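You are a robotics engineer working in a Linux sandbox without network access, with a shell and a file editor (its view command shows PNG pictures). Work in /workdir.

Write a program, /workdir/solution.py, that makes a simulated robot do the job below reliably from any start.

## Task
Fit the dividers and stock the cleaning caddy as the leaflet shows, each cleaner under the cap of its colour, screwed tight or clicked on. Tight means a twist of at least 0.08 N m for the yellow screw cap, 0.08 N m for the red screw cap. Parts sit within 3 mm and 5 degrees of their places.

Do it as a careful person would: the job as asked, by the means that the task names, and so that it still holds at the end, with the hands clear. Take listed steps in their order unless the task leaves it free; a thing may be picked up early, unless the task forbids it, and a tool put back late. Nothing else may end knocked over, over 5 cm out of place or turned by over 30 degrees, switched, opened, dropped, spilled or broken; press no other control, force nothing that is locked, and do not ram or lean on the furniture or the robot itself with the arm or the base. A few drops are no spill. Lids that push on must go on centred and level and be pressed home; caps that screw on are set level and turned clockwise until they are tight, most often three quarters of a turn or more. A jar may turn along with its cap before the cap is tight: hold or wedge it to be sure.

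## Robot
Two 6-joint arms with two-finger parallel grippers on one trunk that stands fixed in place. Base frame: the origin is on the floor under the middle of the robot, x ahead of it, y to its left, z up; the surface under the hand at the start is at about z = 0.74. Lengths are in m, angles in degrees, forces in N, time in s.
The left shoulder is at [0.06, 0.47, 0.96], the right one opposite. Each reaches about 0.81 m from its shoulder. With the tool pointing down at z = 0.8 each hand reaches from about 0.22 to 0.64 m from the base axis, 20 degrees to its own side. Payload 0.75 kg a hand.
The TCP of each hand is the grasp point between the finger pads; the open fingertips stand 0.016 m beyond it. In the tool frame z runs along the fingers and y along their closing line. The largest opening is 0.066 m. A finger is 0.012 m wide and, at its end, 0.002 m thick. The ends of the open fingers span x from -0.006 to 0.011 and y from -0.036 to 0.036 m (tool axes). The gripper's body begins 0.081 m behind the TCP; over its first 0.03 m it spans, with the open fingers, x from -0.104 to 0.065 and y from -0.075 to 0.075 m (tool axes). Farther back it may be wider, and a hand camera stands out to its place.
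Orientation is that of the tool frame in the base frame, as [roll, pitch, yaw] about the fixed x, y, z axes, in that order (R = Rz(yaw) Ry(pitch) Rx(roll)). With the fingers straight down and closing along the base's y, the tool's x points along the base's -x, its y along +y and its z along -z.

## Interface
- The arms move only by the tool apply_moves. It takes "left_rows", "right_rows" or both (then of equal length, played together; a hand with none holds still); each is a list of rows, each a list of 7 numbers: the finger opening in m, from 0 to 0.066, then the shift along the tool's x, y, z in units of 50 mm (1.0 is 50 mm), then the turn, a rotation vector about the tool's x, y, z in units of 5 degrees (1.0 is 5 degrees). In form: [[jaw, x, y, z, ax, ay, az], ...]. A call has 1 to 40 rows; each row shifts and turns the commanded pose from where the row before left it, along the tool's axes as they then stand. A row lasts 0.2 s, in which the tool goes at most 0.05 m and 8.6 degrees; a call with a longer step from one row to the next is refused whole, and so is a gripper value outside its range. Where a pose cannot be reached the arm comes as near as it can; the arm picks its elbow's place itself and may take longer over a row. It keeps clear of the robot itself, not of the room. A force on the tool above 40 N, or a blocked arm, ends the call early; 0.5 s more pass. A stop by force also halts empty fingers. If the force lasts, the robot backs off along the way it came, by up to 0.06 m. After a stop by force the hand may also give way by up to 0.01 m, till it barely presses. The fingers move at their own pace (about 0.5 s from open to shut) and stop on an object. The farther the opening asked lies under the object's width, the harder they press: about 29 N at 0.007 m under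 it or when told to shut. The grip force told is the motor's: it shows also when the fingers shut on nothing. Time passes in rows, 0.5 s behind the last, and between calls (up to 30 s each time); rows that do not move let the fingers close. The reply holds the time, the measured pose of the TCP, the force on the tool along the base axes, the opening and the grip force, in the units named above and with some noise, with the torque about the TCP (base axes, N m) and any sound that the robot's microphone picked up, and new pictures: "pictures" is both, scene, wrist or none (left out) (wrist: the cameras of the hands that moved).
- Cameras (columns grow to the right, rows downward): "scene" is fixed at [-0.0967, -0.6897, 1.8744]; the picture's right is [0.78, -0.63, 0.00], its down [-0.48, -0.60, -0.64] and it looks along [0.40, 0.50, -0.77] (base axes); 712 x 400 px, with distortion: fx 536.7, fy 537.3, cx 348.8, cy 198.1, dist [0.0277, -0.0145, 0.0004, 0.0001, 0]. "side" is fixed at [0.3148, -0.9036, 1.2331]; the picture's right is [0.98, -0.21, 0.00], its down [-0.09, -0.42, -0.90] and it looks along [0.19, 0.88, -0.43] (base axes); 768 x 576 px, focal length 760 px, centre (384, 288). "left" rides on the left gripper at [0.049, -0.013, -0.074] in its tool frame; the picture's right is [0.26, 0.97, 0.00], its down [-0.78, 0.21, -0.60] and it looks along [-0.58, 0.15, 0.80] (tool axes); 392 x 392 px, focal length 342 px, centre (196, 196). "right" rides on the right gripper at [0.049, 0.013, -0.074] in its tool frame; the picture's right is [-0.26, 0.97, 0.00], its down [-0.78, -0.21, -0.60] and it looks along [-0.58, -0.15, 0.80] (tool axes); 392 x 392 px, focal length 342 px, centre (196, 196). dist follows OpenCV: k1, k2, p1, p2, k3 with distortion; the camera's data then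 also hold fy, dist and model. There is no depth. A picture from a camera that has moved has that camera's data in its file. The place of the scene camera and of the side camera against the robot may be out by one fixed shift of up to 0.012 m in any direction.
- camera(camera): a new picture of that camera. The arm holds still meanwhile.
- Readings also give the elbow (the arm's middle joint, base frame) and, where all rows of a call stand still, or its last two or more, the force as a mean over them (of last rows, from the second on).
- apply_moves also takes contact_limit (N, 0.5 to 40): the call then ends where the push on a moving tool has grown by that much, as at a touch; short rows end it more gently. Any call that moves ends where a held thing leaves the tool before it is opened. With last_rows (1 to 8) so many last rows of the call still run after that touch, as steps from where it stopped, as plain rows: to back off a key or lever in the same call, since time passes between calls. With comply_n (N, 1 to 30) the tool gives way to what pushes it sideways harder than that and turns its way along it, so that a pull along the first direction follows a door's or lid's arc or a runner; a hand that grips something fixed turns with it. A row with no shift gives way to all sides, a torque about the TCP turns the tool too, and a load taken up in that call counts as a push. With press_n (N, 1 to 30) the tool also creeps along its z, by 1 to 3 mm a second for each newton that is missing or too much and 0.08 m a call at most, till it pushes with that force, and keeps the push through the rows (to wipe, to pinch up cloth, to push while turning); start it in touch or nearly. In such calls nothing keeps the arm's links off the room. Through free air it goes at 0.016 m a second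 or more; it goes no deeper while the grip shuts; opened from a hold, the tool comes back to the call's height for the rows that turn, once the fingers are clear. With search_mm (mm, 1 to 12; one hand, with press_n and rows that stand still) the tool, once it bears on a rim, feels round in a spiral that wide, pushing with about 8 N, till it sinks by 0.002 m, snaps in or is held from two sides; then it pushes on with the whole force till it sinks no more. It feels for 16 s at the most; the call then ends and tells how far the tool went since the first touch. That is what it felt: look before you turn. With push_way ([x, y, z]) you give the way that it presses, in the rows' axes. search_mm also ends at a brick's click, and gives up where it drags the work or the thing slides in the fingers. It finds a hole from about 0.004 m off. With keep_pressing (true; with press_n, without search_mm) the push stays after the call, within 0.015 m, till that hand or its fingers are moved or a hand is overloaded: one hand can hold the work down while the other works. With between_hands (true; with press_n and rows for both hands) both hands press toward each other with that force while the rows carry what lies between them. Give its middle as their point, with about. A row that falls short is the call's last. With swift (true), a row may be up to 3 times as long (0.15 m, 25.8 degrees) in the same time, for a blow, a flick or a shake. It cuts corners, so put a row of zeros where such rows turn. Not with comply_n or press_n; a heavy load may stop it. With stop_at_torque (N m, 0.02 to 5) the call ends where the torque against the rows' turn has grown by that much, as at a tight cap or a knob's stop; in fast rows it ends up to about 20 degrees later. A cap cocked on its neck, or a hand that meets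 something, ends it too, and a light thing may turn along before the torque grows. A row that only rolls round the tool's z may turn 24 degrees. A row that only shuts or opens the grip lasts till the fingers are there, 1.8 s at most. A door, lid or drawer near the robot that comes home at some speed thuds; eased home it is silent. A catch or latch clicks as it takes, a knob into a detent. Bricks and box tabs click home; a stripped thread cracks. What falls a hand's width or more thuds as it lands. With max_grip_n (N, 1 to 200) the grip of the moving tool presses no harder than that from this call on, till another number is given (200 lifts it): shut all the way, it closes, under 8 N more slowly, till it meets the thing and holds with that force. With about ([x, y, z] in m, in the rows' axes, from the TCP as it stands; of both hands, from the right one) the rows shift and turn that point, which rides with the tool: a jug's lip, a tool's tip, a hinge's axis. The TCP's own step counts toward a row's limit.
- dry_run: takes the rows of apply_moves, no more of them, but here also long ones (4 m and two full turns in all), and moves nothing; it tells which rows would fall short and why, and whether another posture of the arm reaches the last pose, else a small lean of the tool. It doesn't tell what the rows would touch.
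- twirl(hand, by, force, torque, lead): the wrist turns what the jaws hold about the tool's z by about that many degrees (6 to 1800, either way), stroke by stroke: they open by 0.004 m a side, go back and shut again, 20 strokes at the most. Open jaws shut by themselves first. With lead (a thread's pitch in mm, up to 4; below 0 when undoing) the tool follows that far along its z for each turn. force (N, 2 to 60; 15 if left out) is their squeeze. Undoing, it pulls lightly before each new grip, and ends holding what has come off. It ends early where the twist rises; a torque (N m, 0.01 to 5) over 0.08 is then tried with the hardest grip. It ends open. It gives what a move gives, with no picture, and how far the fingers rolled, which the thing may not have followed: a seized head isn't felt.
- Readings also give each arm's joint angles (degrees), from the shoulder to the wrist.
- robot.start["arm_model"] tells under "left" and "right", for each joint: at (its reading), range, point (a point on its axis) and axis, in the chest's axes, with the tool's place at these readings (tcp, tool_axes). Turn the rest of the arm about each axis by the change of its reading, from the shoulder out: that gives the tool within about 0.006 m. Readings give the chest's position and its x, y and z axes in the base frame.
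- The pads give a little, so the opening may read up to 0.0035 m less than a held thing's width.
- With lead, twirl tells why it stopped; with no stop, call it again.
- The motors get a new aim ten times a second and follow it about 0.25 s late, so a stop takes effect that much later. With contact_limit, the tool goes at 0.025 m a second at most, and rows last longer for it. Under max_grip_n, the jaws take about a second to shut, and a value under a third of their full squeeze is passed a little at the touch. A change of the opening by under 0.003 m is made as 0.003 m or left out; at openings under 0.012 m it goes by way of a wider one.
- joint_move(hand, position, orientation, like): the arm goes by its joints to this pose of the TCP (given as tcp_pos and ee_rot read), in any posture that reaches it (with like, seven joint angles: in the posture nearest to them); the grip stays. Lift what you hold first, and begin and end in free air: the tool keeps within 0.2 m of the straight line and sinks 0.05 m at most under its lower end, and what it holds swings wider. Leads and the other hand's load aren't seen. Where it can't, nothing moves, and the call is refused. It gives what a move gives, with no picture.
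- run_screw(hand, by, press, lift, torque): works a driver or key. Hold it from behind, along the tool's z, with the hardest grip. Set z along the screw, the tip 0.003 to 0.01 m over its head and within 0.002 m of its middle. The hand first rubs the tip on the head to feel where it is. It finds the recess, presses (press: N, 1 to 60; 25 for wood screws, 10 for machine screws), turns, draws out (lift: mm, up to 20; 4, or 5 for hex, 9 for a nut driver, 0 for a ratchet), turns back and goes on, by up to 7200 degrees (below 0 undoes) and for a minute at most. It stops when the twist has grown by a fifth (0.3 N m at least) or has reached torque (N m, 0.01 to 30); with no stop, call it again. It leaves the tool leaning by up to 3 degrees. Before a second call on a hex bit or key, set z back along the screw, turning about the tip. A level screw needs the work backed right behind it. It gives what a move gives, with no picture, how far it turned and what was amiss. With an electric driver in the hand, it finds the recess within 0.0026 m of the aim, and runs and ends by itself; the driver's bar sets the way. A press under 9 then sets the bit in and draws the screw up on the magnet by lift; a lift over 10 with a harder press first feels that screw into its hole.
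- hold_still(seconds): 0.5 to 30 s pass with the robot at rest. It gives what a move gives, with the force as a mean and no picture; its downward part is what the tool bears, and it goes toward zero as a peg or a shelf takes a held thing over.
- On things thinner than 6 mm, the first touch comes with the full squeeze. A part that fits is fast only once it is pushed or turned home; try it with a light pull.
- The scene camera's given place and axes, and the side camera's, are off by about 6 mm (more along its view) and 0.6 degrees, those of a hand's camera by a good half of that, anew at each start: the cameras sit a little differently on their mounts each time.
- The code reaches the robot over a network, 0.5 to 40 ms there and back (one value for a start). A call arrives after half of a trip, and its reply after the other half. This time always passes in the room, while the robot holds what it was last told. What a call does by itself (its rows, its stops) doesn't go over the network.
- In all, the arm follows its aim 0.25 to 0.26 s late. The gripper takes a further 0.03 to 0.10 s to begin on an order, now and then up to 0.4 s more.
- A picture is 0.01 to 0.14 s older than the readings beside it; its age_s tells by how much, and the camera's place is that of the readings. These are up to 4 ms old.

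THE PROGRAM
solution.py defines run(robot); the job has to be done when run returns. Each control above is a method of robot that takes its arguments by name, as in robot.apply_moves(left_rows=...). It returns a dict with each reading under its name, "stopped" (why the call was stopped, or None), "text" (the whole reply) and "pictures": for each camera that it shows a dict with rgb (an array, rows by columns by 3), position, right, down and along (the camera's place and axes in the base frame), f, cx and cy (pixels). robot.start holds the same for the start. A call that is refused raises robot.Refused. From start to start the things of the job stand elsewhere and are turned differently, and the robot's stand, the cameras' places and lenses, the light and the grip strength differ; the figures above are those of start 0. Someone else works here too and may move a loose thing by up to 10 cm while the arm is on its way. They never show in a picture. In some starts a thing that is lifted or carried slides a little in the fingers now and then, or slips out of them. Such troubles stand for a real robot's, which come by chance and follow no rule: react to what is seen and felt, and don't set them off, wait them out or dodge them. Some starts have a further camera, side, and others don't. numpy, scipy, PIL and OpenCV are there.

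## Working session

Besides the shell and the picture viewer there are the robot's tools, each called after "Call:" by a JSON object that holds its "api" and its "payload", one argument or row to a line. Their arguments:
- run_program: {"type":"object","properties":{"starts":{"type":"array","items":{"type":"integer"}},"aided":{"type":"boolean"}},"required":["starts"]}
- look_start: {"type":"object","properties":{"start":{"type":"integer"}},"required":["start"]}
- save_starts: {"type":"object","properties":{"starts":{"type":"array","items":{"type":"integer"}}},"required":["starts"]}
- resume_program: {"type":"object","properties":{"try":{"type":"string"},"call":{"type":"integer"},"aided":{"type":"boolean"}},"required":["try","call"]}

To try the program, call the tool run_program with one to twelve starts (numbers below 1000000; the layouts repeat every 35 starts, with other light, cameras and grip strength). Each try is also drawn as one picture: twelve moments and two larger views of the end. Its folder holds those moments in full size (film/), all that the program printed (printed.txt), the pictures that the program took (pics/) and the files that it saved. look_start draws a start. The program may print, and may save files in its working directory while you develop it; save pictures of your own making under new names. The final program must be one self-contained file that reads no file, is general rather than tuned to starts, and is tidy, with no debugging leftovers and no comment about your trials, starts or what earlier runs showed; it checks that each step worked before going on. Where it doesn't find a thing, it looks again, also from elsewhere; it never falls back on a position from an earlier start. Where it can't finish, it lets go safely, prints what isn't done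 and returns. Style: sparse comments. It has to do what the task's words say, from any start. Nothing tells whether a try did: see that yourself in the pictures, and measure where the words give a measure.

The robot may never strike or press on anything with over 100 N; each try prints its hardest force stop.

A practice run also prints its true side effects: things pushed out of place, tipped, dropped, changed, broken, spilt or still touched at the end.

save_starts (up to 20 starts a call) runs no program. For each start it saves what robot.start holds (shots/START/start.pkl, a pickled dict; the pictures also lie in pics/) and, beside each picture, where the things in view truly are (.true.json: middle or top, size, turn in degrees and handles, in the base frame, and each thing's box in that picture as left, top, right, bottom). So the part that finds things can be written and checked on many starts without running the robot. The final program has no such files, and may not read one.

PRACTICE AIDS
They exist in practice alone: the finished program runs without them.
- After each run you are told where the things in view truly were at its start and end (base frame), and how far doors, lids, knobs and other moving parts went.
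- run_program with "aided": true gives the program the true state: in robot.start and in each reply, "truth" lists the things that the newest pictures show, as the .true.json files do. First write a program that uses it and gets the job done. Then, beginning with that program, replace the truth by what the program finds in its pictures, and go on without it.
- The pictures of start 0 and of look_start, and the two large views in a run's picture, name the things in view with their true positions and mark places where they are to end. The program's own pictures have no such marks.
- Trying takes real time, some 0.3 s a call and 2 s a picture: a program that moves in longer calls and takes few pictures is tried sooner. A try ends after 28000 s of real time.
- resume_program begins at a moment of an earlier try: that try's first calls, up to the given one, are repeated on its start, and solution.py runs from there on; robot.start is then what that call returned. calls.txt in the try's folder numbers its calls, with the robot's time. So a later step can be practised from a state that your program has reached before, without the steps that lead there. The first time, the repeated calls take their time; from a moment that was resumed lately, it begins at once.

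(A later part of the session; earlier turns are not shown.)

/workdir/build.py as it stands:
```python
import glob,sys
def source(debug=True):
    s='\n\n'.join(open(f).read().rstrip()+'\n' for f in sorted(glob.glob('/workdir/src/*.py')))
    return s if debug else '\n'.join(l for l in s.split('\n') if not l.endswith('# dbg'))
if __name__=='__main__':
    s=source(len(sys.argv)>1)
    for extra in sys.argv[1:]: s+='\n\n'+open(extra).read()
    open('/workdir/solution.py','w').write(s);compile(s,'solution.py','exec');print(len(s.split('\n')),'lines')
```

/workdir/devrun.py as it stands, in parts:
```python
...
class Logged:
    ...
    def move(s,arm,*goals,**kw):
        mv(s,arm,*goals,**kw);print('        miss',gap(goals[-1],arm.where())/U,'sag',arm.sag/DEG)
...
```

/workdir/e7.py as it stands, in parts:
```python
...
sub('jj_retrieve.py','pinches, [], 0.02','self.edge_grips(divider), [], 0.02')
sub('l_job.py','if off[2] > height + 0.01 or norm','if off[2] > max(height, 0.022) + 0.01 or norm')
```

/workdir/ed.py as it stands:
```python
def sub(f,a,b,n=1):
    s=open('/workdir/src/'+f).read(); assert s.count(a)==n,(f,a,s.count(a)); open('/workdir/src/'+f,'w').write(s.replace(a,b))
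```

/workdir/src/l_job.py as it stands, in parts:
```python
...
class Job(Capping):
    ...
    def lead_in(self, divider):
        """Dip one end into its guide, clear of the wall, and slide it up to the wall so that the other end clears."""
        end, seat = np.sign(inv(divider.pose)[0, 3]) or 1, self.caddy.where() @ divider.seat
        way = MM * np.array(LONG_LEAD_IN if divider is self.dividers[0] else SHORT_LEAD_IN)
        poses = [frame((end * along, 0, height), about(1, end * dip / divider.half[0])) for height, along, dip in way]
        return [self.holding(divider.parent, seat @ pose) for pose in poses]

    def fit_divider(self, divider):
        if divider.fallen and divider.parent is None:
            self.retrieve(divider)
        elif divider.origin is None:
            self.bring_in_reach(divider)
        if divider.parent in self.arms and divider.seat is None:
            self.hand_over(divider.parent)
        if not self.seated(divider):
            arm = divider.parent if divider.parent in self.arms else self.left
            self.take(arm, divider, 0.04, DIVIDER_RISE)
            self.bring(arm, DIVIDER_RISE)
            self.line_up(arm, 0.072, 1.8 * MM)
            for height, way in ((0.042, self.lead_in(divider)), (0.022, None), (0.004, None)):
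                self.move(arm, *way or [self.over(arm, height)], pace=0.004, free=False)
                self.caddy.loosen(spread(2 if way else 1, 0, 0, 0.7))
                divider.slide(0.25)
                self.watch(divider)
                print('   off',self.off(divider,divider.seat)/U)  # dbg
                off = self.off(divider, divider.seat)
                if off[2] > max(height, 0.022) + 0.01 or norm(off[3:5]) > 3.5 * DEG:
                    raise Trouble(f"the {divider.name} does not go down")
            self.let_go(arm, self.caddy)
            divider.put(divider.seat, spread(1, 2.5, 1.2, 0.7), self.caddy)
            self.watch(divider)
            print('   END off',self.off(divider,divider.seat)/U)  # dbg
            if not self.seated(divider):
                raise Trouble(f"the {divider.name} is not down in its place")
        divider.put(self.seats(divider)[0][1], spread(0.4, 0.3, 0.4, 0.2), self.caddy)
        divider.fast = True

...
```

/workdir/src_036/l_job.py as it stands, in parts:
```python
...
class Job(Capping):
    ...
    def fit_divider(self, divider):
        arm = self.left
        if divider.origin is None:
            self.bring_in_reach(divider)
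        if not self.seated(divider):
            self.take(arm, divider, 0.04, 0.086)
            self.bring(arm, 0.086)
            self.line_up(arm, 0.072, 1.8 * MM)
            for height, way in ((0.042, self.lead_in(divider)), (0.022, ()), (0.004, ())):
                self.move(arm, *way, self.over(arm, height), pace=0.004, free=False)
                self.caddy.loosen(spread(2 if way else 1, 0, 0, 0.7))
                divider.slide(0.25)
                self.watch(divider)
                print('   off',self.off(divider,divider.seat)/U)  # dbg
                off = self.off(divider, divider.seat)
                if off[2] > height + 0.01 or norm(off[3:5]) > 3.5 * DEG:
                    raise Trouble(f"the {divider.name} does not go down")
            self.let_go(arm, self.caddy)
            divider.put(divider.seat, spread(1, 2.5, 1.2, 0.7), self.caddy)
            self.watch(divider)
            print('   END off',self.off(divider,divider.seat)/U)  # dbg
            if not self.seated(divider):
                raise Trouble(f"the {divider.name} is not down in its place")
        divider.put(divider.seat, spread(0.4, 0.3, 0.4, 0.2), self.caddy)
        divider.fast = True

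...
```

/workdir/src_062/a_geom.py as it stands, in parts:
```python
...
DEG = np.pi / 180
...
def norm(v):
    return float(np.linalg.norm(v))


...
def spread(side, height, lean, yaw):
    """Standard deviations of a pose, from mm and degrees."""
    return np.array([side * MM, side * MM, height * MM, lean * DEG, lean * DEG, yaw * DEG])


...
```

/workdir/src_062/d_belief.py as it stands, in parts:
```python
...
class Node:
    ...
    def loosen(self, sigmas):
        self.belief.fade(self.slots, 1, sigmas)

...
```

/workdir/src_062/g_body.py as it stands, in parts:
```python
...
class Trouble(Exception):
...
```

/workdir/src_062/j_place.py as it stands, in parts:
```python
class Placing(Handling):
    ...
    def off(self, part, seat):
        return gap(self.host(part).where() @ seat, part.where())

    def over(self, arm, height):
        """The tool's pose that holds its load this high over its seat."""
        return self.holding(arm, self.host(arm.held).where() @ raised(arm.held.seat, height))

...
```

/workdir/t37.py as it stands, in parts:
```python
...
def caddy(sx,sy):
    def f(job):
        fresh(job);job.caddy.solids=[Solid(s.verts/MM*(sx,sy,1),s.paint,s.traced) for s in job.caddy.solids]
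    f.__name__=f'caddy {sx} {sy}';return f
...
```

```bash
cd /workdir && for r in 4111 4112; do grep -B14 -A16 "^trouble" runs/067_start$r/full.txt | grep -v "miss\|TRUE\|joint_move" | sed 's/  */ /g' | cut -c1-150; echo; done; grep -B12 "^trouble" runs/067_start4113/full.txt | grep -v "TRUE\|joint_move" | sed 's/  */ /g' | cut -c1-150
```

```text
 off [ 0.20 -0.27 21.01 0.39 0.35 0.02]
[116] 145s 5 l [0.3408, -0.002, 0.7973] w0.0018 g33.0 F[-0.1, -1.0, 1.3] 
 [117] left sees caddy:1.00 long_divid:0.76 short_divi:0.47
 [118] right sees caddy:0.71 long_divid:0.73 short_divi:0.48
 off [ -0.95 0.34 3.55 0.32 0.55 -0.17]
[119] 146s 1 l [0.3399, -0.0004, 0.7924] w0.0128 g0.1 F[2.5, -2.6, 0.6] 
[120] 148s 4 l [0.3404, -0.0011, 0.8444] w0.0128 g0.1 F[-0.2, -0.5, -2.8] 
[121] 149s 1 l [0.3405, -0.0007, 0.847] w0.0661 g0.0 F[-0.8, 0.5, -1.5] 
 [122] left sees caddy:0.97 long_divid:0.80 short_divi:0.81
 refit short divider 1 0.58 -> 1.00 [ -6.62 -1.85 -5.65 8.25 -0.80 -2.47]
 [123] right sees blue_cap:1.00 caddy:0.73 long_divid:0.80 short_divi:1.00
 END off [ 3.44 -8.25 0.94 -8.21 1.17 1.26]
trouble: the short divider 1 is not down in its place
[125] 150s 1 l [0.3405, -0.0007, 0.847] w0.0661 g0.0 F[-1.4, 0.5, -2.5] 
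[126] 151s 4 l [0.341, -0.0025, 0.9096] w0.0661 g0.0 F[-0.6, -0.1, -1.9] 
[128] 153s 1 l [0.341, -0.0023, 0.9105] w0.0661 g0.1 F[-2.0, 4.8, -1.2] 
[129] 153s 1 r [0.2414, -0.1627, 0.914] w0.0659 g0.1 F[2.4, 4.0, 0.6] 
[130] 154s 3 r [0.2414, -0.1645, 0.9479] w0.0659 g0.1 F[0.3, -0.2, -2.3] 
[132] 156s 1 r [0.24, -0.1654, 0.9459] w0.0659 g0.1 F[0.6, 0.9, 0.7] 
[133] 162s 30 l [0.2978, 0.3358, 1.0022] w0.0661 g0.0 F[3.1, -0.9, 0.6] 
[134] 164s 5 r [0.2033, -0.0687, 1.014] w0.0659 g0.0 F[-0.8, -4.2, -2.4] 
 [135] right sees purple_cap:1.00 yellow_cap:1.00 blue_cap:1.00 orange_cap:0.94 green_cap:0.93 red_cap:1.00 caddy:0.70 long_divid:0.95 short_divi:0.89
[136] 167s 11 r [0.298, -0.323, 1.0058] w0.0659 g0.0 F[2.6, 1.8, 1.8] 

 [160] right sees purple_cap:1.00 caddy:0.84 short_divi:0.94 long_divid:0.76 short_divi:0.92
 off [ -0.29 -0.76 23.04 -0.46 -0.23 -0.17]
[161] 204s 5 l [0.3238, 0.0786, 0.7985] w0.002 g20.7 F[-0.4, 0.6, 1.6] 
 [162] left sees short_divi:0.51
 [163] right sees purple_cap:1.00 caddy:0.87 short_divi:0.91 long_divid:0.82 short_divi:0.97
 off [ 0.12 -1.10 6.54 -0.72 -0.54 -0.24]
[164] 206s 1 l [0.3239, 0.0788, 0.7975] w0.0129 g0.2 F[-0.9, 1.8, 1.0] 
[165] 207s 4 l [0.3247, 0.0774, 0.85] w0.0129 g0.0 F[0.4, -0.7, -2.1] 
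[166] 208s 1 l [0.3256, 0.0762, 0.8529] w0.0657 g0.1 F[2.4, -4.1, -1.8] 
 [167] left sees caddy:1.00 short_divi:0.96 long_divid:0.67 short_divi:0.92
 [168] right sees purple_cap:1.00 caddy:0.94 short_divi:0.90 long_divid:0.92 short_divi:0.86
 END off [ -1.71 -4.71 0.19 -4.76 -0.23 -0.44]
trouble: the short divider 2 is not down in its place
[170] 209s 1 l [0.3256, 0.0762, 0.8529] w0.0657 g0.0 F[3.2, -4.1, -1.4] 
[171] 210s 4 l [0.3254, 0.0756, 0.9154] w0.0657 g0.0 F[0.5, -0.5, -2.3] 
[173] 212s 1 l [0.3257, 0.0752, 0.9155] w0.0657 g0.0 F[1.0, -1.3, 1.0] 
[174] 213s 1 r [0.2779, -0.1003, 0.9059] w0.066 g0.1 F[-2.2, -3.3, 1.0] 
[175] 214s 3 r [0.2789, -0.0993, 0.9407] w0.066 g0.0 F[0.2, -0.2, -2.8] 
[177] 215s 1 r [0.2778, -0.0994, 0.9404] w0.066 g0.0 F[-0.4, -1.9, -0.4] 
[178] 220s 22 l [0.289, 0.3405, 1.0035] w0.0657 g0.1 F[2.7, -1.8, 1.3] 
[179] 222s 7 r [0.1926, -0.072, 1.019] w0.066 g0.1 F[-0.7, -5.2, -0.6] 
 refit short divider 2 0.57 -> 0.98 [ 0.85 3.97 2.01 -3.45 2.52 1.22]
 [180] right sees purple_cap:0.97 yellow_cap:1.00 blue_cap:0.97 green_cap:1.00 red_cap:1.00 orange_cap:0.88 caddy:0.48 short_divi:0.98 long_divid:0.92

 off [ -0.92 -0.57 40.36 -0.45 0.17 -0.23]
[112] 139s 5 l [0.3288, 0.0052, 0.8129] w0.0019 g28.4 F[-2.4, 3.4, 1.0] 
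 miss [ -1.64 1.60 -3.94 0.37 0.55 -0.12] sag [ 0.03 0.62 0.79 -0.22 -0.34 0.25]
 [113] left sees long_divid:0.72 short_divi:0.45
 [114] right sees orange_cap:0.86 caddy:0.73 short_divi:0.98 long_divid:0.96
 off [ -0.77 -0.56 18.07 0.49 0.37 -0.17]
[115] 140s 4 l [0.3295, 0.0068, 0.7975] w0.0019 g28.5 F[1.4, -1.3, 1.6] 
 miss [ 0.02 0.14 -1.19 0.08 0.47 -0.24] sag [ 0.03 0.62 0.79 -0.22 -0.34 0.25]
 refit short divider 1 0.33 -> 0.61 [ 6.96 7.98 -6.99 -3.72 4.14 4.87]
 [116] left sees short_divi:0.61
 [117] right sees orange_cap:0.86 caddy:0.70 short_divi:0.88 long_divid:0.88
 off [ 3.29 -10.02 6.05 -6.52 0.14 -0.15]
trouble: the short divider 1 does not go down
```

```bash
cd /workdir && python3 - <<'E'
from ed import sub
sub('l_job.py','''            for height, way in ((0.042, self.lead_in(divider)), (0.022, None), (0.004, None)):
''','''            for height, way in ((0.042, self.lead_in(divider)), (0.022, None)):
''')
sub('l_job.py','''                if off[2] > max(height, 0.022) + 0.01 or norm(off[3:5]) > 3.5 * DEG:
                    raise Trouble(f"the {divider.name} does not go down")
''','''                if off[2] > height + 0.01 or norm(off[3:5]) > 3.5 * DEG:
                    raise Trouble(f"the {divider.name} does not go down")
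            self.move(arm, self.over(arm, 0.004), pace=0.004, free=False)
            self.caddy.loosen(spread(1, 0, 0, 0.7))
''')
E
python3 build.py devrun.py x9.py
```

```text
2750 lines
```

Call:
{"api": "run_program", "payload": {
  "starts": [4121,4122,4123,4124,4125,4126,4127,4128,4129,4130,4131,4132],
  "aided": true
}}

```text
start 4121: the program ran to its end; ended at 1008 s after 702 calls; force stops 0; side effects: none; picture: runs/068_start4121/film.png
truly, at the start (base frame, m): cleaning caddy middle [0.553, -0.112, 0.771], turned -14.0 degrees; long divider middle [0.668, 0.17, 0.772], turned -90.0 degrees; short divider middle [0.628, 0.17, 0.772], turned -90.0 degrees; short divider middle [0.588, 0.17, 0.772], turned -90.0 degrees; yellow bottle middle [0.492, -0.455, 0.8], turned -90.0 degrees; blue can middle [0.492, -0.295, 0.807], turned -90.0 degrees; orange can middle [0.588, -0.375, 0.807], turned -90.0 degrees; green shaker middle [0.588, -0.455, 0.792], turned -90.0 degrees; purple shaker middle [0.588, -0.295, 0.792], turned -90.0 degrees; red bottle middle [0.492, -0.375, 0.8], turned -90.0 degrees; yellow screw cap middle [0.451, 0.337, 0.749], turned 144.0 degrees; blue spray cap middle [0.526, 0.092, 0.76], turned -90.0 degrees; orange spray cap middle [0.448, 0.23, 0.76], turned -94.0 degrees; green shaker lid middle [0.526, 0.17, 0.751], turned -90.0 degrees; purple shaker lid middle [0.448, 0.092, 0.751], turned -90.0 degrees; red screw cap middle [0.526, 0.248, 0.753], turned -90.0 degrees
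truly, at the end (base frame, m): cleaning caddy middle [0.306, 0.033, 0.771], turned -90.0 degrees; long divider middle [0.307, 0.033, 0.772], turned -90.0 degrees; short divider middle [0.307, -0.001, 0.772], turned -180.0 degrees; short divider middle [0.306, 0.067, 0.772], turned -180.0 degrees; yellow bottle middle [0.339, 0.104, 0.8], turned -89.0 degrees; blue can middle [0.339, 0.033, 0.807], turned -92.0 degrees; orange can middle [0.34, -0.035, 0.807], turned -89.0 degrees; green shaker middle [0.272, 0.101, 0.792], turned -89.0 degrees; purple shaker middle [0.272, 0.034, 0.792], turned -90.0 degrees; red bottle middle [0.274, -0.035, 0.8], turned -91.0 degrees; yellow screw cap middle [0.339, 0.104, 0.852], turned 159.0 degrees; blue spray cap middle [0.339, 0.033, 0.86], turned -90.0 degrees; orange spray cap middle [0.34, -0.035, 0.86], turned -92.0 degrees; green shaker lid middle [0.272, 0.101, 0.838], turned -89.0 degrees; purple shaker lid middle [0.272, 0.034, 0.838], turned -89.0 degrees; red screw cap middle [0.274, -0.035, 0.852], turned 6.0 degrees
{}

start 4122: the program ran to its end; ended at 1121 s after 766 calls; force stops 0; side effects: none; picture: runs/068_start4122/film.png
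truly, at the start (base frame, m): cleaning caddy middle [0.504, -0.113, 0.771], turned 165.0 degrees; long divider middle [0.718, 0.17, 0.772], turned -90.0 degrees; short divider middle [0.678, 0.17, 0.772], turned -90.0 degrees; short divider middle [0.638, 0.17, 0.772], turned -90.0 degrees; yellow bottle middle [0.535, -0.449, 0.8], turned -92.0 degrees; blue can middle [0.539, -0.289, 0.807], turned -92.0 degrees; orange can middle [0.633, -0.371, 0.807], turned -92.0 degrees; green shaker middle [0.631, -0.451, 0.792], turned -92.0 degrees; purple shaker middle [0.635, -0.291, 0.792], turned -92.0 degrees; red bottle middle [0.537, -0.369, 0.8], turned -92.0 degrees; yellow screw cap middle [0.466, 0.334, 0.749], turned -10.0 degrees; blue spray cap middle [0.576, 0.092, 0.76], turned -90.0 degrees; orange spray cap middle [0.498, 0.209, 0.76], turned -173.0 degrees; green shaker lid middle [0.576, 0.17, 0.751], turned -90.0 degrees; purple shaker lid middle [0.498, 0.092, 0.751], turned -90.0 degrees; red screw cap middle [0.576, 0.248, 0.753], turned -90.0 degrees
truly, at the end (base frame, m): cleaning caddy middle [0.295, 0.04, 0.771], turned -91.0 degrees; long divider middle [0.296, 0.039, 0.772], turned -91.0 degrees; short divider middle [0.295, 0.005, 0.772], turned 179.0 degrees; short divider middle [0.296, 0.074, 0.772], turned 179.0 degrees; yellow bottle middle [0.331, 0.109, 0.8], turned -91.0 degrees; blue can middle [0.329, 0.039, 0.807], turned -90.0 degrees; orange can middle [0.327, -0.029, 0.807], turned -92.0 degrees; green shaker middle [0.261, 0.109, 0.792], turned -94.0 degrees; purple shaker middle [0.26, 0.042, 0.792], turned -94.0 degrees; red bottle middle [0.26, -0.029, 0.8], turned -92.0 degrees; yellow screw cap middle [0.331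, 0.109, 0.852], turned 24.0 degrees; blue spray cap middle [0.329, 0.039, 0.86], turned -90.0 degrees; orange spray cap middle [0.327, -0.029, 0.86], turned -176.0 degrees; green shaker lid middle [0.261, 0.109, 0.838], turned -89.0 degrees; purple shaker lid middle [0.26, 0.042, 0.838], turned -91.0 degrees; red screw cap middle [0.26, -0.029, 0.852], turned -11.0 degrees
{}

start 4123: the program ran to its end; ended at 941 s after 634 calls; force stops 0; side effects: none; picture: runs/068_start4123/film.png
truly, at the start (base frame, m): cleaning caddy middle [0.555, -0.136, 0.771], turned 171.0 degrees; long divider middle [0.668, 0.17, 0.772], turned -90.0 degrees; short divider middle [0.628, 0.17, 0.772], turned -90.0 degrees; short divider middle [0.588, 0.17, 0.772], turned -90.0 degrees; yellow bottle middle [0.492, -0.455, 0.8], turned -90.0 degrees; blue can middle [0.492, -0.295, 0.807], turned -90.0 degrees; orange can middle [0.588, -0.375, 0.807], turned -90.0 degrees; green shaker middle [0.588, -0.455, 0.792], turned -90.0 degrees; purple shaker middle [0.588, -0.295, 0.792], turned -90.0 degrees; red bottle middle [0.492, -0.375, 0.8], turned -90.0 degrees; yellow screw cap middle [0.446, 0.161, 0.753], turned -63.0 degrees; blue spray cap middle [0.526, 0.092, 0.76], turned -90.0 degrees; orange spray cap middle [0.433, 0.337, 0.756], turned -58.0 degrees; green shaker lid middle [0.526, 0.17, 0.751], turned -90.0 degrees; purple shaker lid middle [0.448, 0.092, 0.751], turned -90.0 degrees; red screw cap middle [0.526, 0.248, 0.753], turned -90.0 degrees
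truly, at the end (base frame, m): cleaning caddy middle [0.303, 0.031, 0.771], turned -91.0 degrees; long divider middle [0.303, 0.031, 0.772], turned -91.0 degrees; short divider middle [0.302, -0.003, 0.772], turned 179.0 degrees; short divider middle [0.303, 0.065, 0.772], turned 179.0 degrees; yellow bottle middle [0.338, 0.099, 0.8], turned -91.0 degrees; blue can middle [0.336, 0.031, 0.807], turned -90.0 degrees; orange can middle [0.337, -0.038, 0.807], turned -90.0 degrees; green shaker middle [0.269, 0.101, 0.792], turned -86.0 degrees; purple shaker middle [0.269, 0.033, 0.792], turned -90.0 degrees; red bottle middle [0.268, -0.036, 0.8], turned -92.0 degrees; yellow screw cap middle [0.338, 0.099, 0.852], turned -37.0 degrees; blue spray cap middle [0.336, 0.031, 0.86], turned -84.0 degrees; orange spray cap middle [0.337, -0.038, 0.86], turned -87.0 degrees; green shaker lid middle [0.269, 0.101, 0.838], turned -89.0 degrees; purple shaker lid middle [0.269, 0.033, 0.838], turned -86.0 degrees; red screw cap middle [0.268, -0.036, 0.852], turned -9.0 degrees
{}

start 4124: the program ran to its end; ended at 1080 s after 794 calls; force stops 0; side effects: none; picture: runs/068_start4124/film.png
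truly, at the start (base frame, m): cleaning caddy middle [0.448, -0.096, 0.771], turned -148.0 degrees; long divider middle [0.668, 0.17, 0.772], turned -90.0 degrees; short divider middle [0.628, 0.17, 0.772], turned -90.0 degrees; short divider middle [0.588, 0.17, 0.772], turned -90.0 degrees; yellow bottle middle [0.492, -0.455, 0.8], turned -90.0 degrees; blue can middle [0.492, -0.295, 0.807], turned -90.0 degrees; orange can middle [0.588, -0.375, 0.807], turned -90.0 degrees; green shaker middle [0.588, -0.455, 0.792], turned -90.0 degrees; purple shaker middle [0.588, -0.295, 0.792], turned -90.0 degrees; red bottle middle [0.492, -0.375, 0.8], turned -90.0 degrees; yellow screw cap middle [0.448, 0.17, 0.753], turned -90.0 degrees; blue spray cap middle [0.526, 0.092, 0.76], turned -90.0 degrees; orange spray cap middle [0.448, 0.248, 0.76], turned -90.0 degrees; green shaker lid middle [0.526, 0.17, 0.751], turned -90.0 degrees; purple shaker lid middle [0.448, 0.092, 0.751], turned -90.0 degrees; red screw cap middle [0.526, 0.248, 0.753], turned -90.0 degrees
truly, at the end (base frame, m): cleaning caddy middle [0.303, 0.042, 0.771], turned -91.0 degrees; long divider middle [0.304, 0.042, 0.772], turned -91.0 degrees; short divider middle [0.303, 0.007, 0.772], turned 179.0 degrees; short divider middle [0.304, 0.076, 0.772], turned 179.0 degrees; yellow bottle middle [0.337, 0.111, 0.8], turned -89.0 degrees; blue can middle [0.338, 0.042, 0.807], turned -90.0 degrees; orange can middle [0.336, -0.028, 0.807], turned -90.0 degrees; green shaker middle [0.27, 0.112, 0.792], turned -87.0 degrees; purple shaker middle [0.269, 0.043, 0.792], turned -90.0 degrees; red bottle middle [0.268, -0.027, 0.8], turned -90.0 degrees; yellow screw cap middle [0.337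, 0.111, 0.852], turned -53.0 degrees; blue spray cap middle [0.338, 0.042, 0.86], turned -90.0 degrees; orange spray cap middle [0.336, -0.028, 0.86], turned -104.0 degrees; green shaker lid middle [0.27, 0.112, 0.838], turned -86.0 degrees; purple shaker lid middle [0.269, 0.043, 0.838], turned -90.0 degrees; red screw cap middle [0.268, -0.027, 0.852], turned -6.0 degrees
{'the green cap does not sit level on the green shaker': 1}

start 4125: the program ran to its end; ended at 1051 s after 729 calls; force stops 0; side effects: none; picture: runs/068_start4125/film.png
truly, at the start (base frame, m): cleaning caddy middle [0.52, -0.1, 0.771], turned -90.0 degrees; long divider middle [0.668, 0.17, 0.772], turned -90.0 degrees; short divider middle [0.628, 0.17, 0.772], turned -90.0 degrees; short divider middle [0.588, 0.17, 0.772], turned -90.0 degrees; yellow bottle middle [0.492, -0.455, 0.8], turned -90.0 degrees; blue can middle [0.492, -0.295, 0.807], turned -90.0 degrees; orange can middle [0.588, -0.375, 0.807], turned -90.0 degrees; green shaker middle [0.588, -0.455, 0.792], turned -90.0 degrees; purple shaker middle [0.588, -0.295, 0.792], turned -90.0 degrees; red bottle middle [0.492, -0.375, 0.8], turned -90.0 degrees; yellow screw cap middle [0.448, 0.329, 0.749], turned 51.0 degrees; blue spray cap middle [0.526, 0.092, 0.76], turned -90.0 degrees; orange spray cap middle [0.448, 0.248, 0.76], turned -90.0 degrees; green shaker lid middle [0.526, 0.17, 0.751], turned -90.0 degrees; purple shaker lid middle [0.448, 0.092, 0.751], turned -90.0 degrees; red screw cap middle [0.526, 0.248, 0.753], turned -90.0 degrees
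truly, at the end (base frame, m): cleaning caddy middle [0.303, 0.03, 0.771], turned -90.0 degrees; long divider middle [0.304, 0.03, 0.772], turned -90.0 degrees; short divider middle [0.303, -0.004, 0.772], turned 180.0 degrees; short divider middle [0.303, 0.064, 0.772], turned 0.0 degrees; yellow bottle middle [0.338, 0.099, 0.8], turned -90.0 degrees; blue can middle [0.338, 0.031, 0.807], turned -90.0 degrees; orange can middle [0.337, -0.038, 0.807], turned -90.0 degrees; green shaker middle [0.27, 0.099, 0.792], turned -94.0 degrees; purple shaker middle [0.268, 0.03, 0.792], turned -89.0 degrees; red bottle middle [0.27, -0.039, 0.8], turned -91.0 degrees; yellow screw cap middle [0.338, 0.099, 0.852], turned 80.0 degrees; blue spray cap middle [0.338, 0.031, 0.86], turned -90.0 degrees; orange spray cap middle [0.337, -0.038, 0.86], turned -91.0 degrees; green shaker lid middle [0.27, 0.099, 0.838], turned -88.0 degrees; purple shaker lid middle [0.268, 0.03, 0.838], turned -89.0 degrees; red screw cap middle [0.27, -0.039, 0.852], turned -10.0 degrees
{'the yellow bottle does not go down': 1}

start 4126: the program ran to its end; ended at 1016 s after 706 calls; force stops 0; side effects: none; picture: runs/068_start4126/film.png
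truly, at the start (base frame, m): cleaning caddy middle [0.448, -0.124, 0.771], turned -172.0 degrees; long divider middle [0.668, 0.17, 0.772], turned -90.0 degrees; short divider middle [0.628, 0.17, 0.772], turned -90.0 degrees; short divider middle [0.588, 0.17, 0.772], turned -90.0 degrees; yellow bottle middle [0.482, -0.45, 0.8], turned -89.0 degrees; blue can middle [0.481, -0.29, 0.807], turned -89.0 degrees; orange can middle [0.577, -0.369, 0.807], turned -89.0 degrees; green shaker middle [0.578, -0.449, 0.792], turned -89.0 degrees; purple shaker middle [0.577, -0.289, 0.792], turned -89.0 degrees; red bottle middle [0.481, -0.37, 0.8], turned -89.0 degrees; yellow screw cap middle [0.429, 0.341, 0.749], turned -66.0 degrees; blue spray cap middle [0.526, 0.092, 0.76], turned -90.0 degrees; orange spray cap middle [0.452, 0.193, 0.76], turned 179.0 degrees; green shaker lid middle [0.526, 0.17, 0.751], turned -90.0 degrees; purple shaker lid middle [0.448, 0.092, 0.751], turned -90.0 degrees; red screw cap middle [0.526, 0.248, 0.753], turned -90.0 degrees
truly, at the end (base frame, m): cleaning caddy middle [0.296, 0.039, 0.771], turned -89.0 degrees; long divider middle [0.296, 0.039, 0.772], turned -89.0 degrees; short divider middle [0.296, 0.005, 0.772], turned -179.0 degrees; short divider middle [0.296, 0.074, 0.772], turned -180.0 degrees; yellow bottle middle [0.328, 0.109, 0.8], turned -90.0 degrees; blue can middle [0.33, 0.039, 0.807], turned -90.0 degrees; orange can middle [0.331, -0.028, 0.807], turned -87.0 degrees; green shaker middle [0.26, 0.109, 0.792], turned -89.0 degrees; purple shaker middle [0.262, 0.041, 0.792], turned -91.0 degrees; red bottle middle [0.263, -0.03, 0.8], turned -90.0 degrees; yellow screw cap middle [0.328,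 0.109, 0.852], turned -57.0 degrees; blue spray cap middle [0.33, 0.039, 0.86], turned -89.0 degrees; orange spray cap middle [0.331, -0.028, 0.86], turned -177.0 degrees; green shaker lid middle [0.26, 0.109, 0.838], turned -88.0 degrees; purple shaker lid middle [0.262, 0.041, 0.838], turned -91.0 degrees; red screw cap middle [0.263, -0.03, 0.852], turned 4.0 degrees
{'the yellow bottle has slipped': 1}

start 4127: the program ran to its end; ended at 1037 s after 714 calls; force stops 0; side effects: none; picture: runs/068_start4127/film.png
truly, at the start (base frame, m): cleaning caddy middle [0.46, -0.081, 0.771], turned -18.0 degrees; long divider middle [0.668, 0.17, 0.772], turned -90.0 degrees; short divider middle [0.628, 0.17, 0.772], turned -90.0 degrees; short divider middle [0.588, 0.17, 0.772], turned -90.0 degrees; yellow bottle middle [0.492, -0.455, 0.8], turned -90.0 degrees; blue can middle [0.492, -0.295, 0.807], turned -90.0 degrees; orange can middle [0.588, -0.375, 0.807], turned -90.0 degrees; green shaker middle [0.588, -0.455, 0.792], turned -90.0 degrees; purple shaker middle [0.588, -0.295, 0.792], turned -90.0 degrees; red bottle middle [0.492, -0.375, 0.8], turned -90.0 degrees; yellow screw cap middle [0.448, 0.17, 0.753], turned -90.0 degrees; blue spray cap middle [0.526, 0.092, 0.76], turned -90.0 degrees; orange spray cap middle [0.427, 0.34, 0.756], turned 116.0 degrees; green shaker lid middle [0.526, 0.17, 0.751], turned -90.0 degrees; purple shaker lid middle [0.448, 0.092, 0.751], turned -90.0 degrees; red screw cap middle [0.526, 0.248, 0.753], turned -90.0 degrees
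truly, at the end (base frame, m): cleaning caddy middle [0.296, 0.037, 0.771], turned -90.0 degrees; long divider middle [0.297, 0.037, 0.772], turned -90.0 degrees; short divider middle [0.296, 0.003, 0.772], turned 180.0 degrees; short divider middle [0.296, 0.071, 0.772], turned 180.0 degrees; yellow bottle middle [0.33, 0.107, 0.8], turned -90.0 degrees; blue can middle [0.33, 0.036, 0.807], turned -91.0 degrees; orange can middle [0.33, -0.031, 0.807], turned -90.0 degrees; green shaker middle [0.263, 0.107, 0.792], turned -92.0 degrees; purple shaker middle [0.262, 0.037, 0.792], turned -95.0 degrees; red bottle middle [0.262, -0.033, 0.8], turned -90.0 degrees; yellow screw cap middle [0.33, 0.107, 0.852], turned -76.0 degrees; blue spray cap middle [0.33, 0.036, 0.86], turned -90.0 degrees; orange spray cap middle [0.33, -0.031, 0.86], turned 99.0 degrees; green shaker lid middle [0.263, 0.107, 0.838], turned -91.0 degrees; purple shaker lid middle [0.262, 0.037, 0.838], turned -93.0 degrees; red screw cap middle [0.262, -0.033, 0.852], turned 6.0 degrees
{'the caddy is not where it was': 1}

start 4128: the program ran to its end; ended at 1149 s after 763 calls; force stops 0; side effects: none; picture: runs/068_start4128/film.png
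truly, at the start (base frame, m): cleaning caddy middle [0.491, -0.093, 0.771], turned 155.0 degrees; long divider middle [0.668, 0.17, 0.772], turned -90.0 degrees; short divider middle [0.628, 0.17, 0.772], turned -90.0 degrees; short divider middle [0.588, 0.17, 0.772], turned -90.0 degrees; yellow bottle middle [0.492, -0.455, 0.8], turned -90.0 degrees; blue can middle [0.492, -0.295, 0.807], turned -90.0 degrees; orange can middle [0.588, -0.375, 0.807], turned -90.0 degrees; green shaker middle [0.588, -0.455, 0.792], turned -90.0 degrees; purple shaker middle [0.588, -0.295, 0.792], turned -90.0 degrees; red bottle middle [0.492, -0.375, 0.8], turned -90.0 degrees; yellow screw cap middle [0.448, 0.17, 0.753], turned -90.0 degrees; blue spray cap middle [0.526, 0.092, 0.76], turned -90.0 degrees; orange spray cap middle [0.448, 0.248, 0.76], turned -90.0 degrees; green shaker lid middle [0.526, 0.17, 0.751], turned -90.0 degrees; purple shaker lid middle [0.448, 0.092, 0.751], turned -90.0 degrees; red screw cap middle [0.526, 0.248, 0.753], turned -90.0 degrees
truly, at the end (base frame, m): cleaning caddy middle [0.304, 0.026, 0.771], turned -89.0 degrees; long divider middle [0.305, 0.026, 0.772], turned -89.0 degrees; short divider middle [0.305, -0.008, 0.772], turned -179.0 degrees; short divider middle [0.303, 0.06, 0.772], turned -179.0 degrees; yellow bottle middle [0.335, 0.096, 0.8], turned -89.0 degrees; blue can middle [0.339, 0.027, 0.807], turned -90.0 degrees; orange can middle [0.339, -0.042, 0.807], turned -91.0 degrees; green shaker middle [0.268, 0.095, 0.792], turned -89.0 degrees; purple shaker middle [0.269, 0.026, 0.792], turned -93.0 degrees; red bottle middle [0.271, -0.043, 0.8], turned -89.0 degrees; yellow screw cap middle [0.335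, 0.096, 0.852], turned -92.0 degrees; blue spray cap middle [0.339, 0.027, 0.86], turned -86.0 degrees; orange spray cap middle [0.339, -0.042, 0.86], turned -105.0 degrees; green shaker lid middle [0.268, 0.095, 0.838], turned -87.0 degrees; purple shaker lid middle [0.269, 0.026, 0.838], turned -70.0 degrees; red screw cap middle [0.271, -0.043, 0.852], turned -10.0 degrees
{}

start 4129: the program ran to its end; ended at 1061 s after 732 calls; force stops 0; side effects: none; picture: runs/068_start4129/film.png
truly, at the start (base frame, m): cleaning caddy middle [0.485, -0.114, 0.771], turned -169.0 degrees; long divider middle [0.668, 0.17, 0.772], turned -90.0 degrees; short divider middle [0.628, 0.17, 0.772], turned -90.0 degrees; short divider middle [0.588, 0.17, 0.772], turned -90.0 degrees; yellow bottle middle [0.492, -0.455, 0.8], turned -90.0 degrees; blue can middle [0.492, -0.295, 0.807], turned -90.0 degrees; orange can middle [0.588, -0.375, 0.807], turned -90.0 degrees; green shaker middle [0.588, -0.455, 0.792], turned -90.0 degrees; purple shaker middle [0.588, -0.295, 0.792], turned -90.0 degrees; red bottle middle [0.492, -0.375, 0.8], turned -90.0 degrees; yellow screw cap middle [0.448, 0.17, 0.753], turned -90.0 degrees; blue spray cap middle [0.526, 0.092, 0.76], turned -90.0 degrees; orange spray cap middle [0.447, 0.338, 0.756], turned 36.0 degrees; green shaker lid middle [0.526, 0.17, 0.751], turned -90.0 degrees; purple shaker lid middle [0.448, 0.092, 0.751], turned -90.0 degrees; red screw cap middle [0.526, 0.248, 0.753], turned -90.0 degrees
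truly, at the end (base frame, m): cleaning caddy middle [0.293, 0.034, 0.771], turned -90.0 degrees; long divider middle [0.293, 0.034, 0.772], turned -90.0 degrees; short divider middle [0.293, 0.0, 0.772], turned 180.0 degrees; short divider middle [0.293, 0.068, 0.772], turned 180.0 degrees; yellow bottle middle [0.326, 0.102, 0.8], turned -91.0 degrees; blue can middle [0.327, 0.034, 0.807], turned -90.0 degrees; orange can middle [0.327, -0.034, 0.807], turned -88.0 degrees; green shaker middle [0.257, 0.103, 0.792], turned -89.0 degrees; purple shaker middle [0.258, 0.034, 0.792], turned -89.0 degrees; red bottle middle [0.258, -0.034, 0.8], turned -90.0 degrees; yellow screw cap middle [0.326, 0.102, 0.852], turned -67.0 degrees; blue spray cap middle [0.327, 0.034, 0.86], turned -83.0 degrees; orange spray cap middle [0.327, -0.034, 0.86], turned 10.0 degrees; green shaker lid middle [0.257, 0.103, 0.838], turned -90.0 degrees; purple shaker lid middle [0.258, 0.034, 0.838], turned -88.0 degrees; red screw cap middle [0.258, -0.034, 0.852], turned -10.0 degrees
{'the caddy is not where it was': 1}

start 4130: the program ran to its end; ended at 1077 s after 730 calls; force stops 0; side effects: none; picture: runs/068_start4130/film.png
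truly, at the start (base frame, m): cleaning caddy middle [0.539, -0.099, 0.771], turned 0.0 degrees; long divider middle [0.668, 0.17, 0.772], turned -90.0 degrees; short divider middle [0.628, 0.17, 0.772], turned -90.0 degrees; short divider middle [0.588, 0.17, 0.772], turned -90.0 degrees; yellow bottle middle [0.492, -0.455, 0.8], turned -90.0 degrees; blue can middle [0.492, -0.295, 0.807], turned -90.0 degrees; orange can middle [0.588, -0.375, 0.807], turned -90.0 degrees; green shaker middle [0.588, -0.455, 0.792], turned -90.0 degrees; purple shaker middle [0.588, -0.295, 0.792], turned -90.0 degrees; red bottle middle [0.492, -0.375, 0.8], turned -90.0 degrees; yellow screw cap middle [0.448, 0.17, 0.753], turned -90.0 degrees; blue spray cap middle [0.526, 0.092, 0.76], turned -90.0 degrees; orange spray cap middle [0.435, 0.338, 0.756], turned -67.0 degrees; green shaker lid middle [0.526, 0.17, 0.751], turned -90.0 degrees; purple shaker lid middle [0.448, 0.092, 0.751], turned -90.0 degrees; red screw cap middle [0.526, 0.248, 0.753], turned -90.0 degrees
truly, at the end (base frame, m): cleaning caddy middle [0.298, 0.036, 0.771], turned -90.0 degrees; long divider middle [0.299, 0.036, 0.772], turned -90.0 degrees; short divider middle [0.298, 0.002, 0.772], turned -180.0 degrees; short divider middle [0.298, 0.07, 0.772], turned -180.0 degrees; yellow bottle middle [0.33, 0.105, 0.8], turned -89.0 degrees; blue can middle [0.332, 0.036, 0.807], turned -90.0 degrees; orange can middle [0.334, -0.033, 0.807], turned -90.0 degrees; green shaker middle [0.263, 0.105, 0.792], turned -89.0 degrees; purple shaker middle [0.265, 0.036, 0.792], turned -91.0 degrees; red bottle middle [0.264, -0.033, 0.8], turned -90.0 degrees; yellow screw cap middle [0.33,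 0.105, 0.852], turned -62.0 degrees; blue spray cap middle [0.332, 0.036, 0.86], turned -88.0 degrees; orange spray cap middle [0.334, -0.033, 0.86], turned -81.0 degrees; green shaker lid middle [0.263, 0.105, 0.838], turned -90.0 degrees; purple shaker lid middle [0.265, 0.036, 0.838], turned -88.0 degrees; red screw cap middle [0.264, -0.033, 0.852], turned 5.0 degrees
{'the red bottle is not seen where it should be': 1}

start 4131: the program ran to its end; ended at 1047 s after 714 calls; force stops 0; side effects: none; picture: runs/068_start4131/film.png
truly, at the start (base frame, m): cleaning caddy middle [0.561, -0.128, 0.771], turned 16.0 degrees; long divider middle [0.668, 0.17, 0.772], turned -90.0 degrees; short divider middle [0.628, 0.17, 0.772], turned -90.0 degrees; short divider middle [0.588, 0.17, 0.772], turned -90.0 degrees; yellow bottle middle [0.492, -0.455, 0.8], turned -90.0 degrees; blue can middle [0.492, -0.295, 0.807], turned -90.0 degrees; orange can middle [0.588, -0.375, 0.807], turned -90.0 degrees; green shaker middle [0.588, -0.455, 0.792], turned -90.0 degrees; purple shaker middle [0.588, -0.295, 0.792], turned -90.0 degrees; red bottle middle [0.492, -0.375, 0.8], turned -90.0 degrees; yellow screw cap middle [0.448, 0.17, 0.753], turned -90.0 degrees; blue spray cap middle [0.526, 0.092, 0.76], turned -90.0 degrees; orange spray cap middle [0.448, 0.248, 0.76], turned -90.0 degrees; green shaker lid middle [0.526, 0.17, 0.751], turned -90.0 degrees; purple shaker lid middle [0.448, 0.092, 0.751], turned -90.0 degrees; red screw cap middle [0.526, 0.248, 0.753], turned -90.0 degrees
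truly, at the end (base frame, m): cleaning caddy middle [0.298, 0.045, 0.771], turned -90.0 degrees; long divider middle [0.298, 0.045, 0.772], turned -90.0 degrees; short divider middle [0.298, 0.011, 0.772], turned -180.0 degrees; short divider middle [0.298, 0.079, 0.772], turned -180.0 degrees; yellow bottle middle [0.332, 0.114, 0.8], turned -89.0 degrees; blue can middle [0.331, 0.045, 0.807], turned -90.0 degrees; orange can middle [0.332, -0.023, 0.807], turned -91.0 degrees; green shaker middle [0.264, 0.113, 0.792], turned -91.0 degrees; purple shaker middle [0.264, 0.046, 0.792], turned -89.0 degrees; red bottle middle [0.265, -0.024, 0.8], turned -90.0 degrees; yellow screw cap middle [0.332, 0.114, 0.852], turned -51.0 degrees; blue spray cap middle [0.331, 0.045, 0.86], turned -88.0 degrees; orange spray cap middle [0.332, -0.023, 0.86], turned -89.0 degrees; green shaker lid middle [0.264, 0.113, 0.838], turned -87.0 degrees; purple shaker lid middle [0.264, 0.046, 0.838], turned -73.0 degrees; red screw cap middle [0.265, -0.024, 0.852], turned -6.0 degrees
{'the short divider 1 is not down in its place': 1}

start 4132: the program ran to its end; ended at 1101 s after 758 calls; force stops 0; side effects: none; picture: runs/068_start4132/film.png
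truly, at the start (base frame, m): cleaning caddy middle [0.52, -0.1, 0.771], turned -90.0 degrees; long divider middle [0.668, 0.17, 0.772], turned -90.0 degrees; short divider middle [0.628, 0.17, 0.772], turned -90.0 degrees; short divider middle [0.588, 0.17, 0.772], turned -90.0 degrees; yellow bottle middle [0.488, -0.46, 0.8], turned -87.0 degrees; blue can middle [0.479, -0.3, 0.807], turned -87.0 degrees; orange can middle [0.58, -0.374, 0.807], turned -87.0 degrees; green shaker middle [0.584, -0.454, 0.792], turned -87.0 degrees; purple shaker middle [0.575, -0.294, 0.792], turned -87.0 degrees; red bottle middle [0.484, -0.38, 0.8], turned -87.0 degrees; yellow screw cap middle [0.432, 0.337, 0.749], turned -36.0 degrees; blue spray cap middle [0.526, 0.092, 0.76], turned -90.0 degrees; orange spray cap middle [0.438, 0.249, 0.76], turned 91.0 degrees; green shaker lid middle [0.526, 0.17, 0.751], turned -90.0 degrees; purple shaker lid middle [0.448, 0.092, 0.751], turned -90.0 degrees; red screw cap middle [0.526, 0.248, 0.753], turned -90.0 degrees
truly, at the end (base frame, m): cleaning caddy middle [0.302, 0.044, 0.771], turned -89.0 degrees; long divider middle [0.303, 0.044, 0.772], turned -89.0 degrees; short divider middle [0.303, 0.01, 0.772], turned -179.0 degrees; short divider middle [0.302, 0.079, 0.772], turned -180.0 degrees; yellow bottle middle [0.336, 0.114, 0.8], turned -89.0 degrees; blue can middle [0.336, 0.046, 0.807], turned -86.0 degrees; orange can middle [0.338, -0.025, 0.807], turned -88.0 degrees; green shaker middle [0.267, 0.114, 0.792], turned -87.0 degrees; purple shaker middle [0.268, 0.044, 0.792], turned -87.0 degrees; red bottle middle [0.268, -0.024, 0.8], turned -88.0 degrees; yellow screw cap middle [0.336, 0.114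, 0.852], turned -20.0 degrees; blue spray cap middle [0.336, 0.046, 0.86], turned -89.0 degrees; orange spray cap middle [0.338, -0.025, 0.86], turned 97.0 degrees; green shaker lid middle [0.267, 0.114, 0.838], turned -88.0 degrees; purple shaker lid middle [0.268, 0.044, 0.838], turned -84.0 degrees; red screw cap middle [0.268, -0.024, 0.852], turned 4.0 degrees
{'the red cap does not sit level on the red bottle': 1}
```

```bash
cd /workdir && python3 build.py && python3 lint.py; awk 'length>120' solution.py | head; wc -l solution.py
```

```text
2625 lines
undefined refusal 1088
undefined trouble 2564
2624 solution.py
```

```bash
cd /workdir && timeout 500 python3 dry.py 0 27 2>&1 | tail -20; cp solution.py final_069.py; rm -rf src_069; cp -r src src_069; grep -n "open(\|import " solution.py | head -20
```

```text
0 [] rows 2515 shots 166 32s []
     label right [  0.14   0.07   1.00] 0.37
27 [] rows 2482 shots 161 32s []
     label right [  0.14   0.07   1.00] 0.37
1:from collections import namedtuple
2:from contextlib import suppress
3:from functools import lru_cache
4:from itertools import combinations_with_replacement, product
6:import cv2
7:import numpy as np
8:from scipy.linalg import block_diag
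9:from scipy.spatial import ConvexHull
10:from scipy.spatial.transform import Rotation
```

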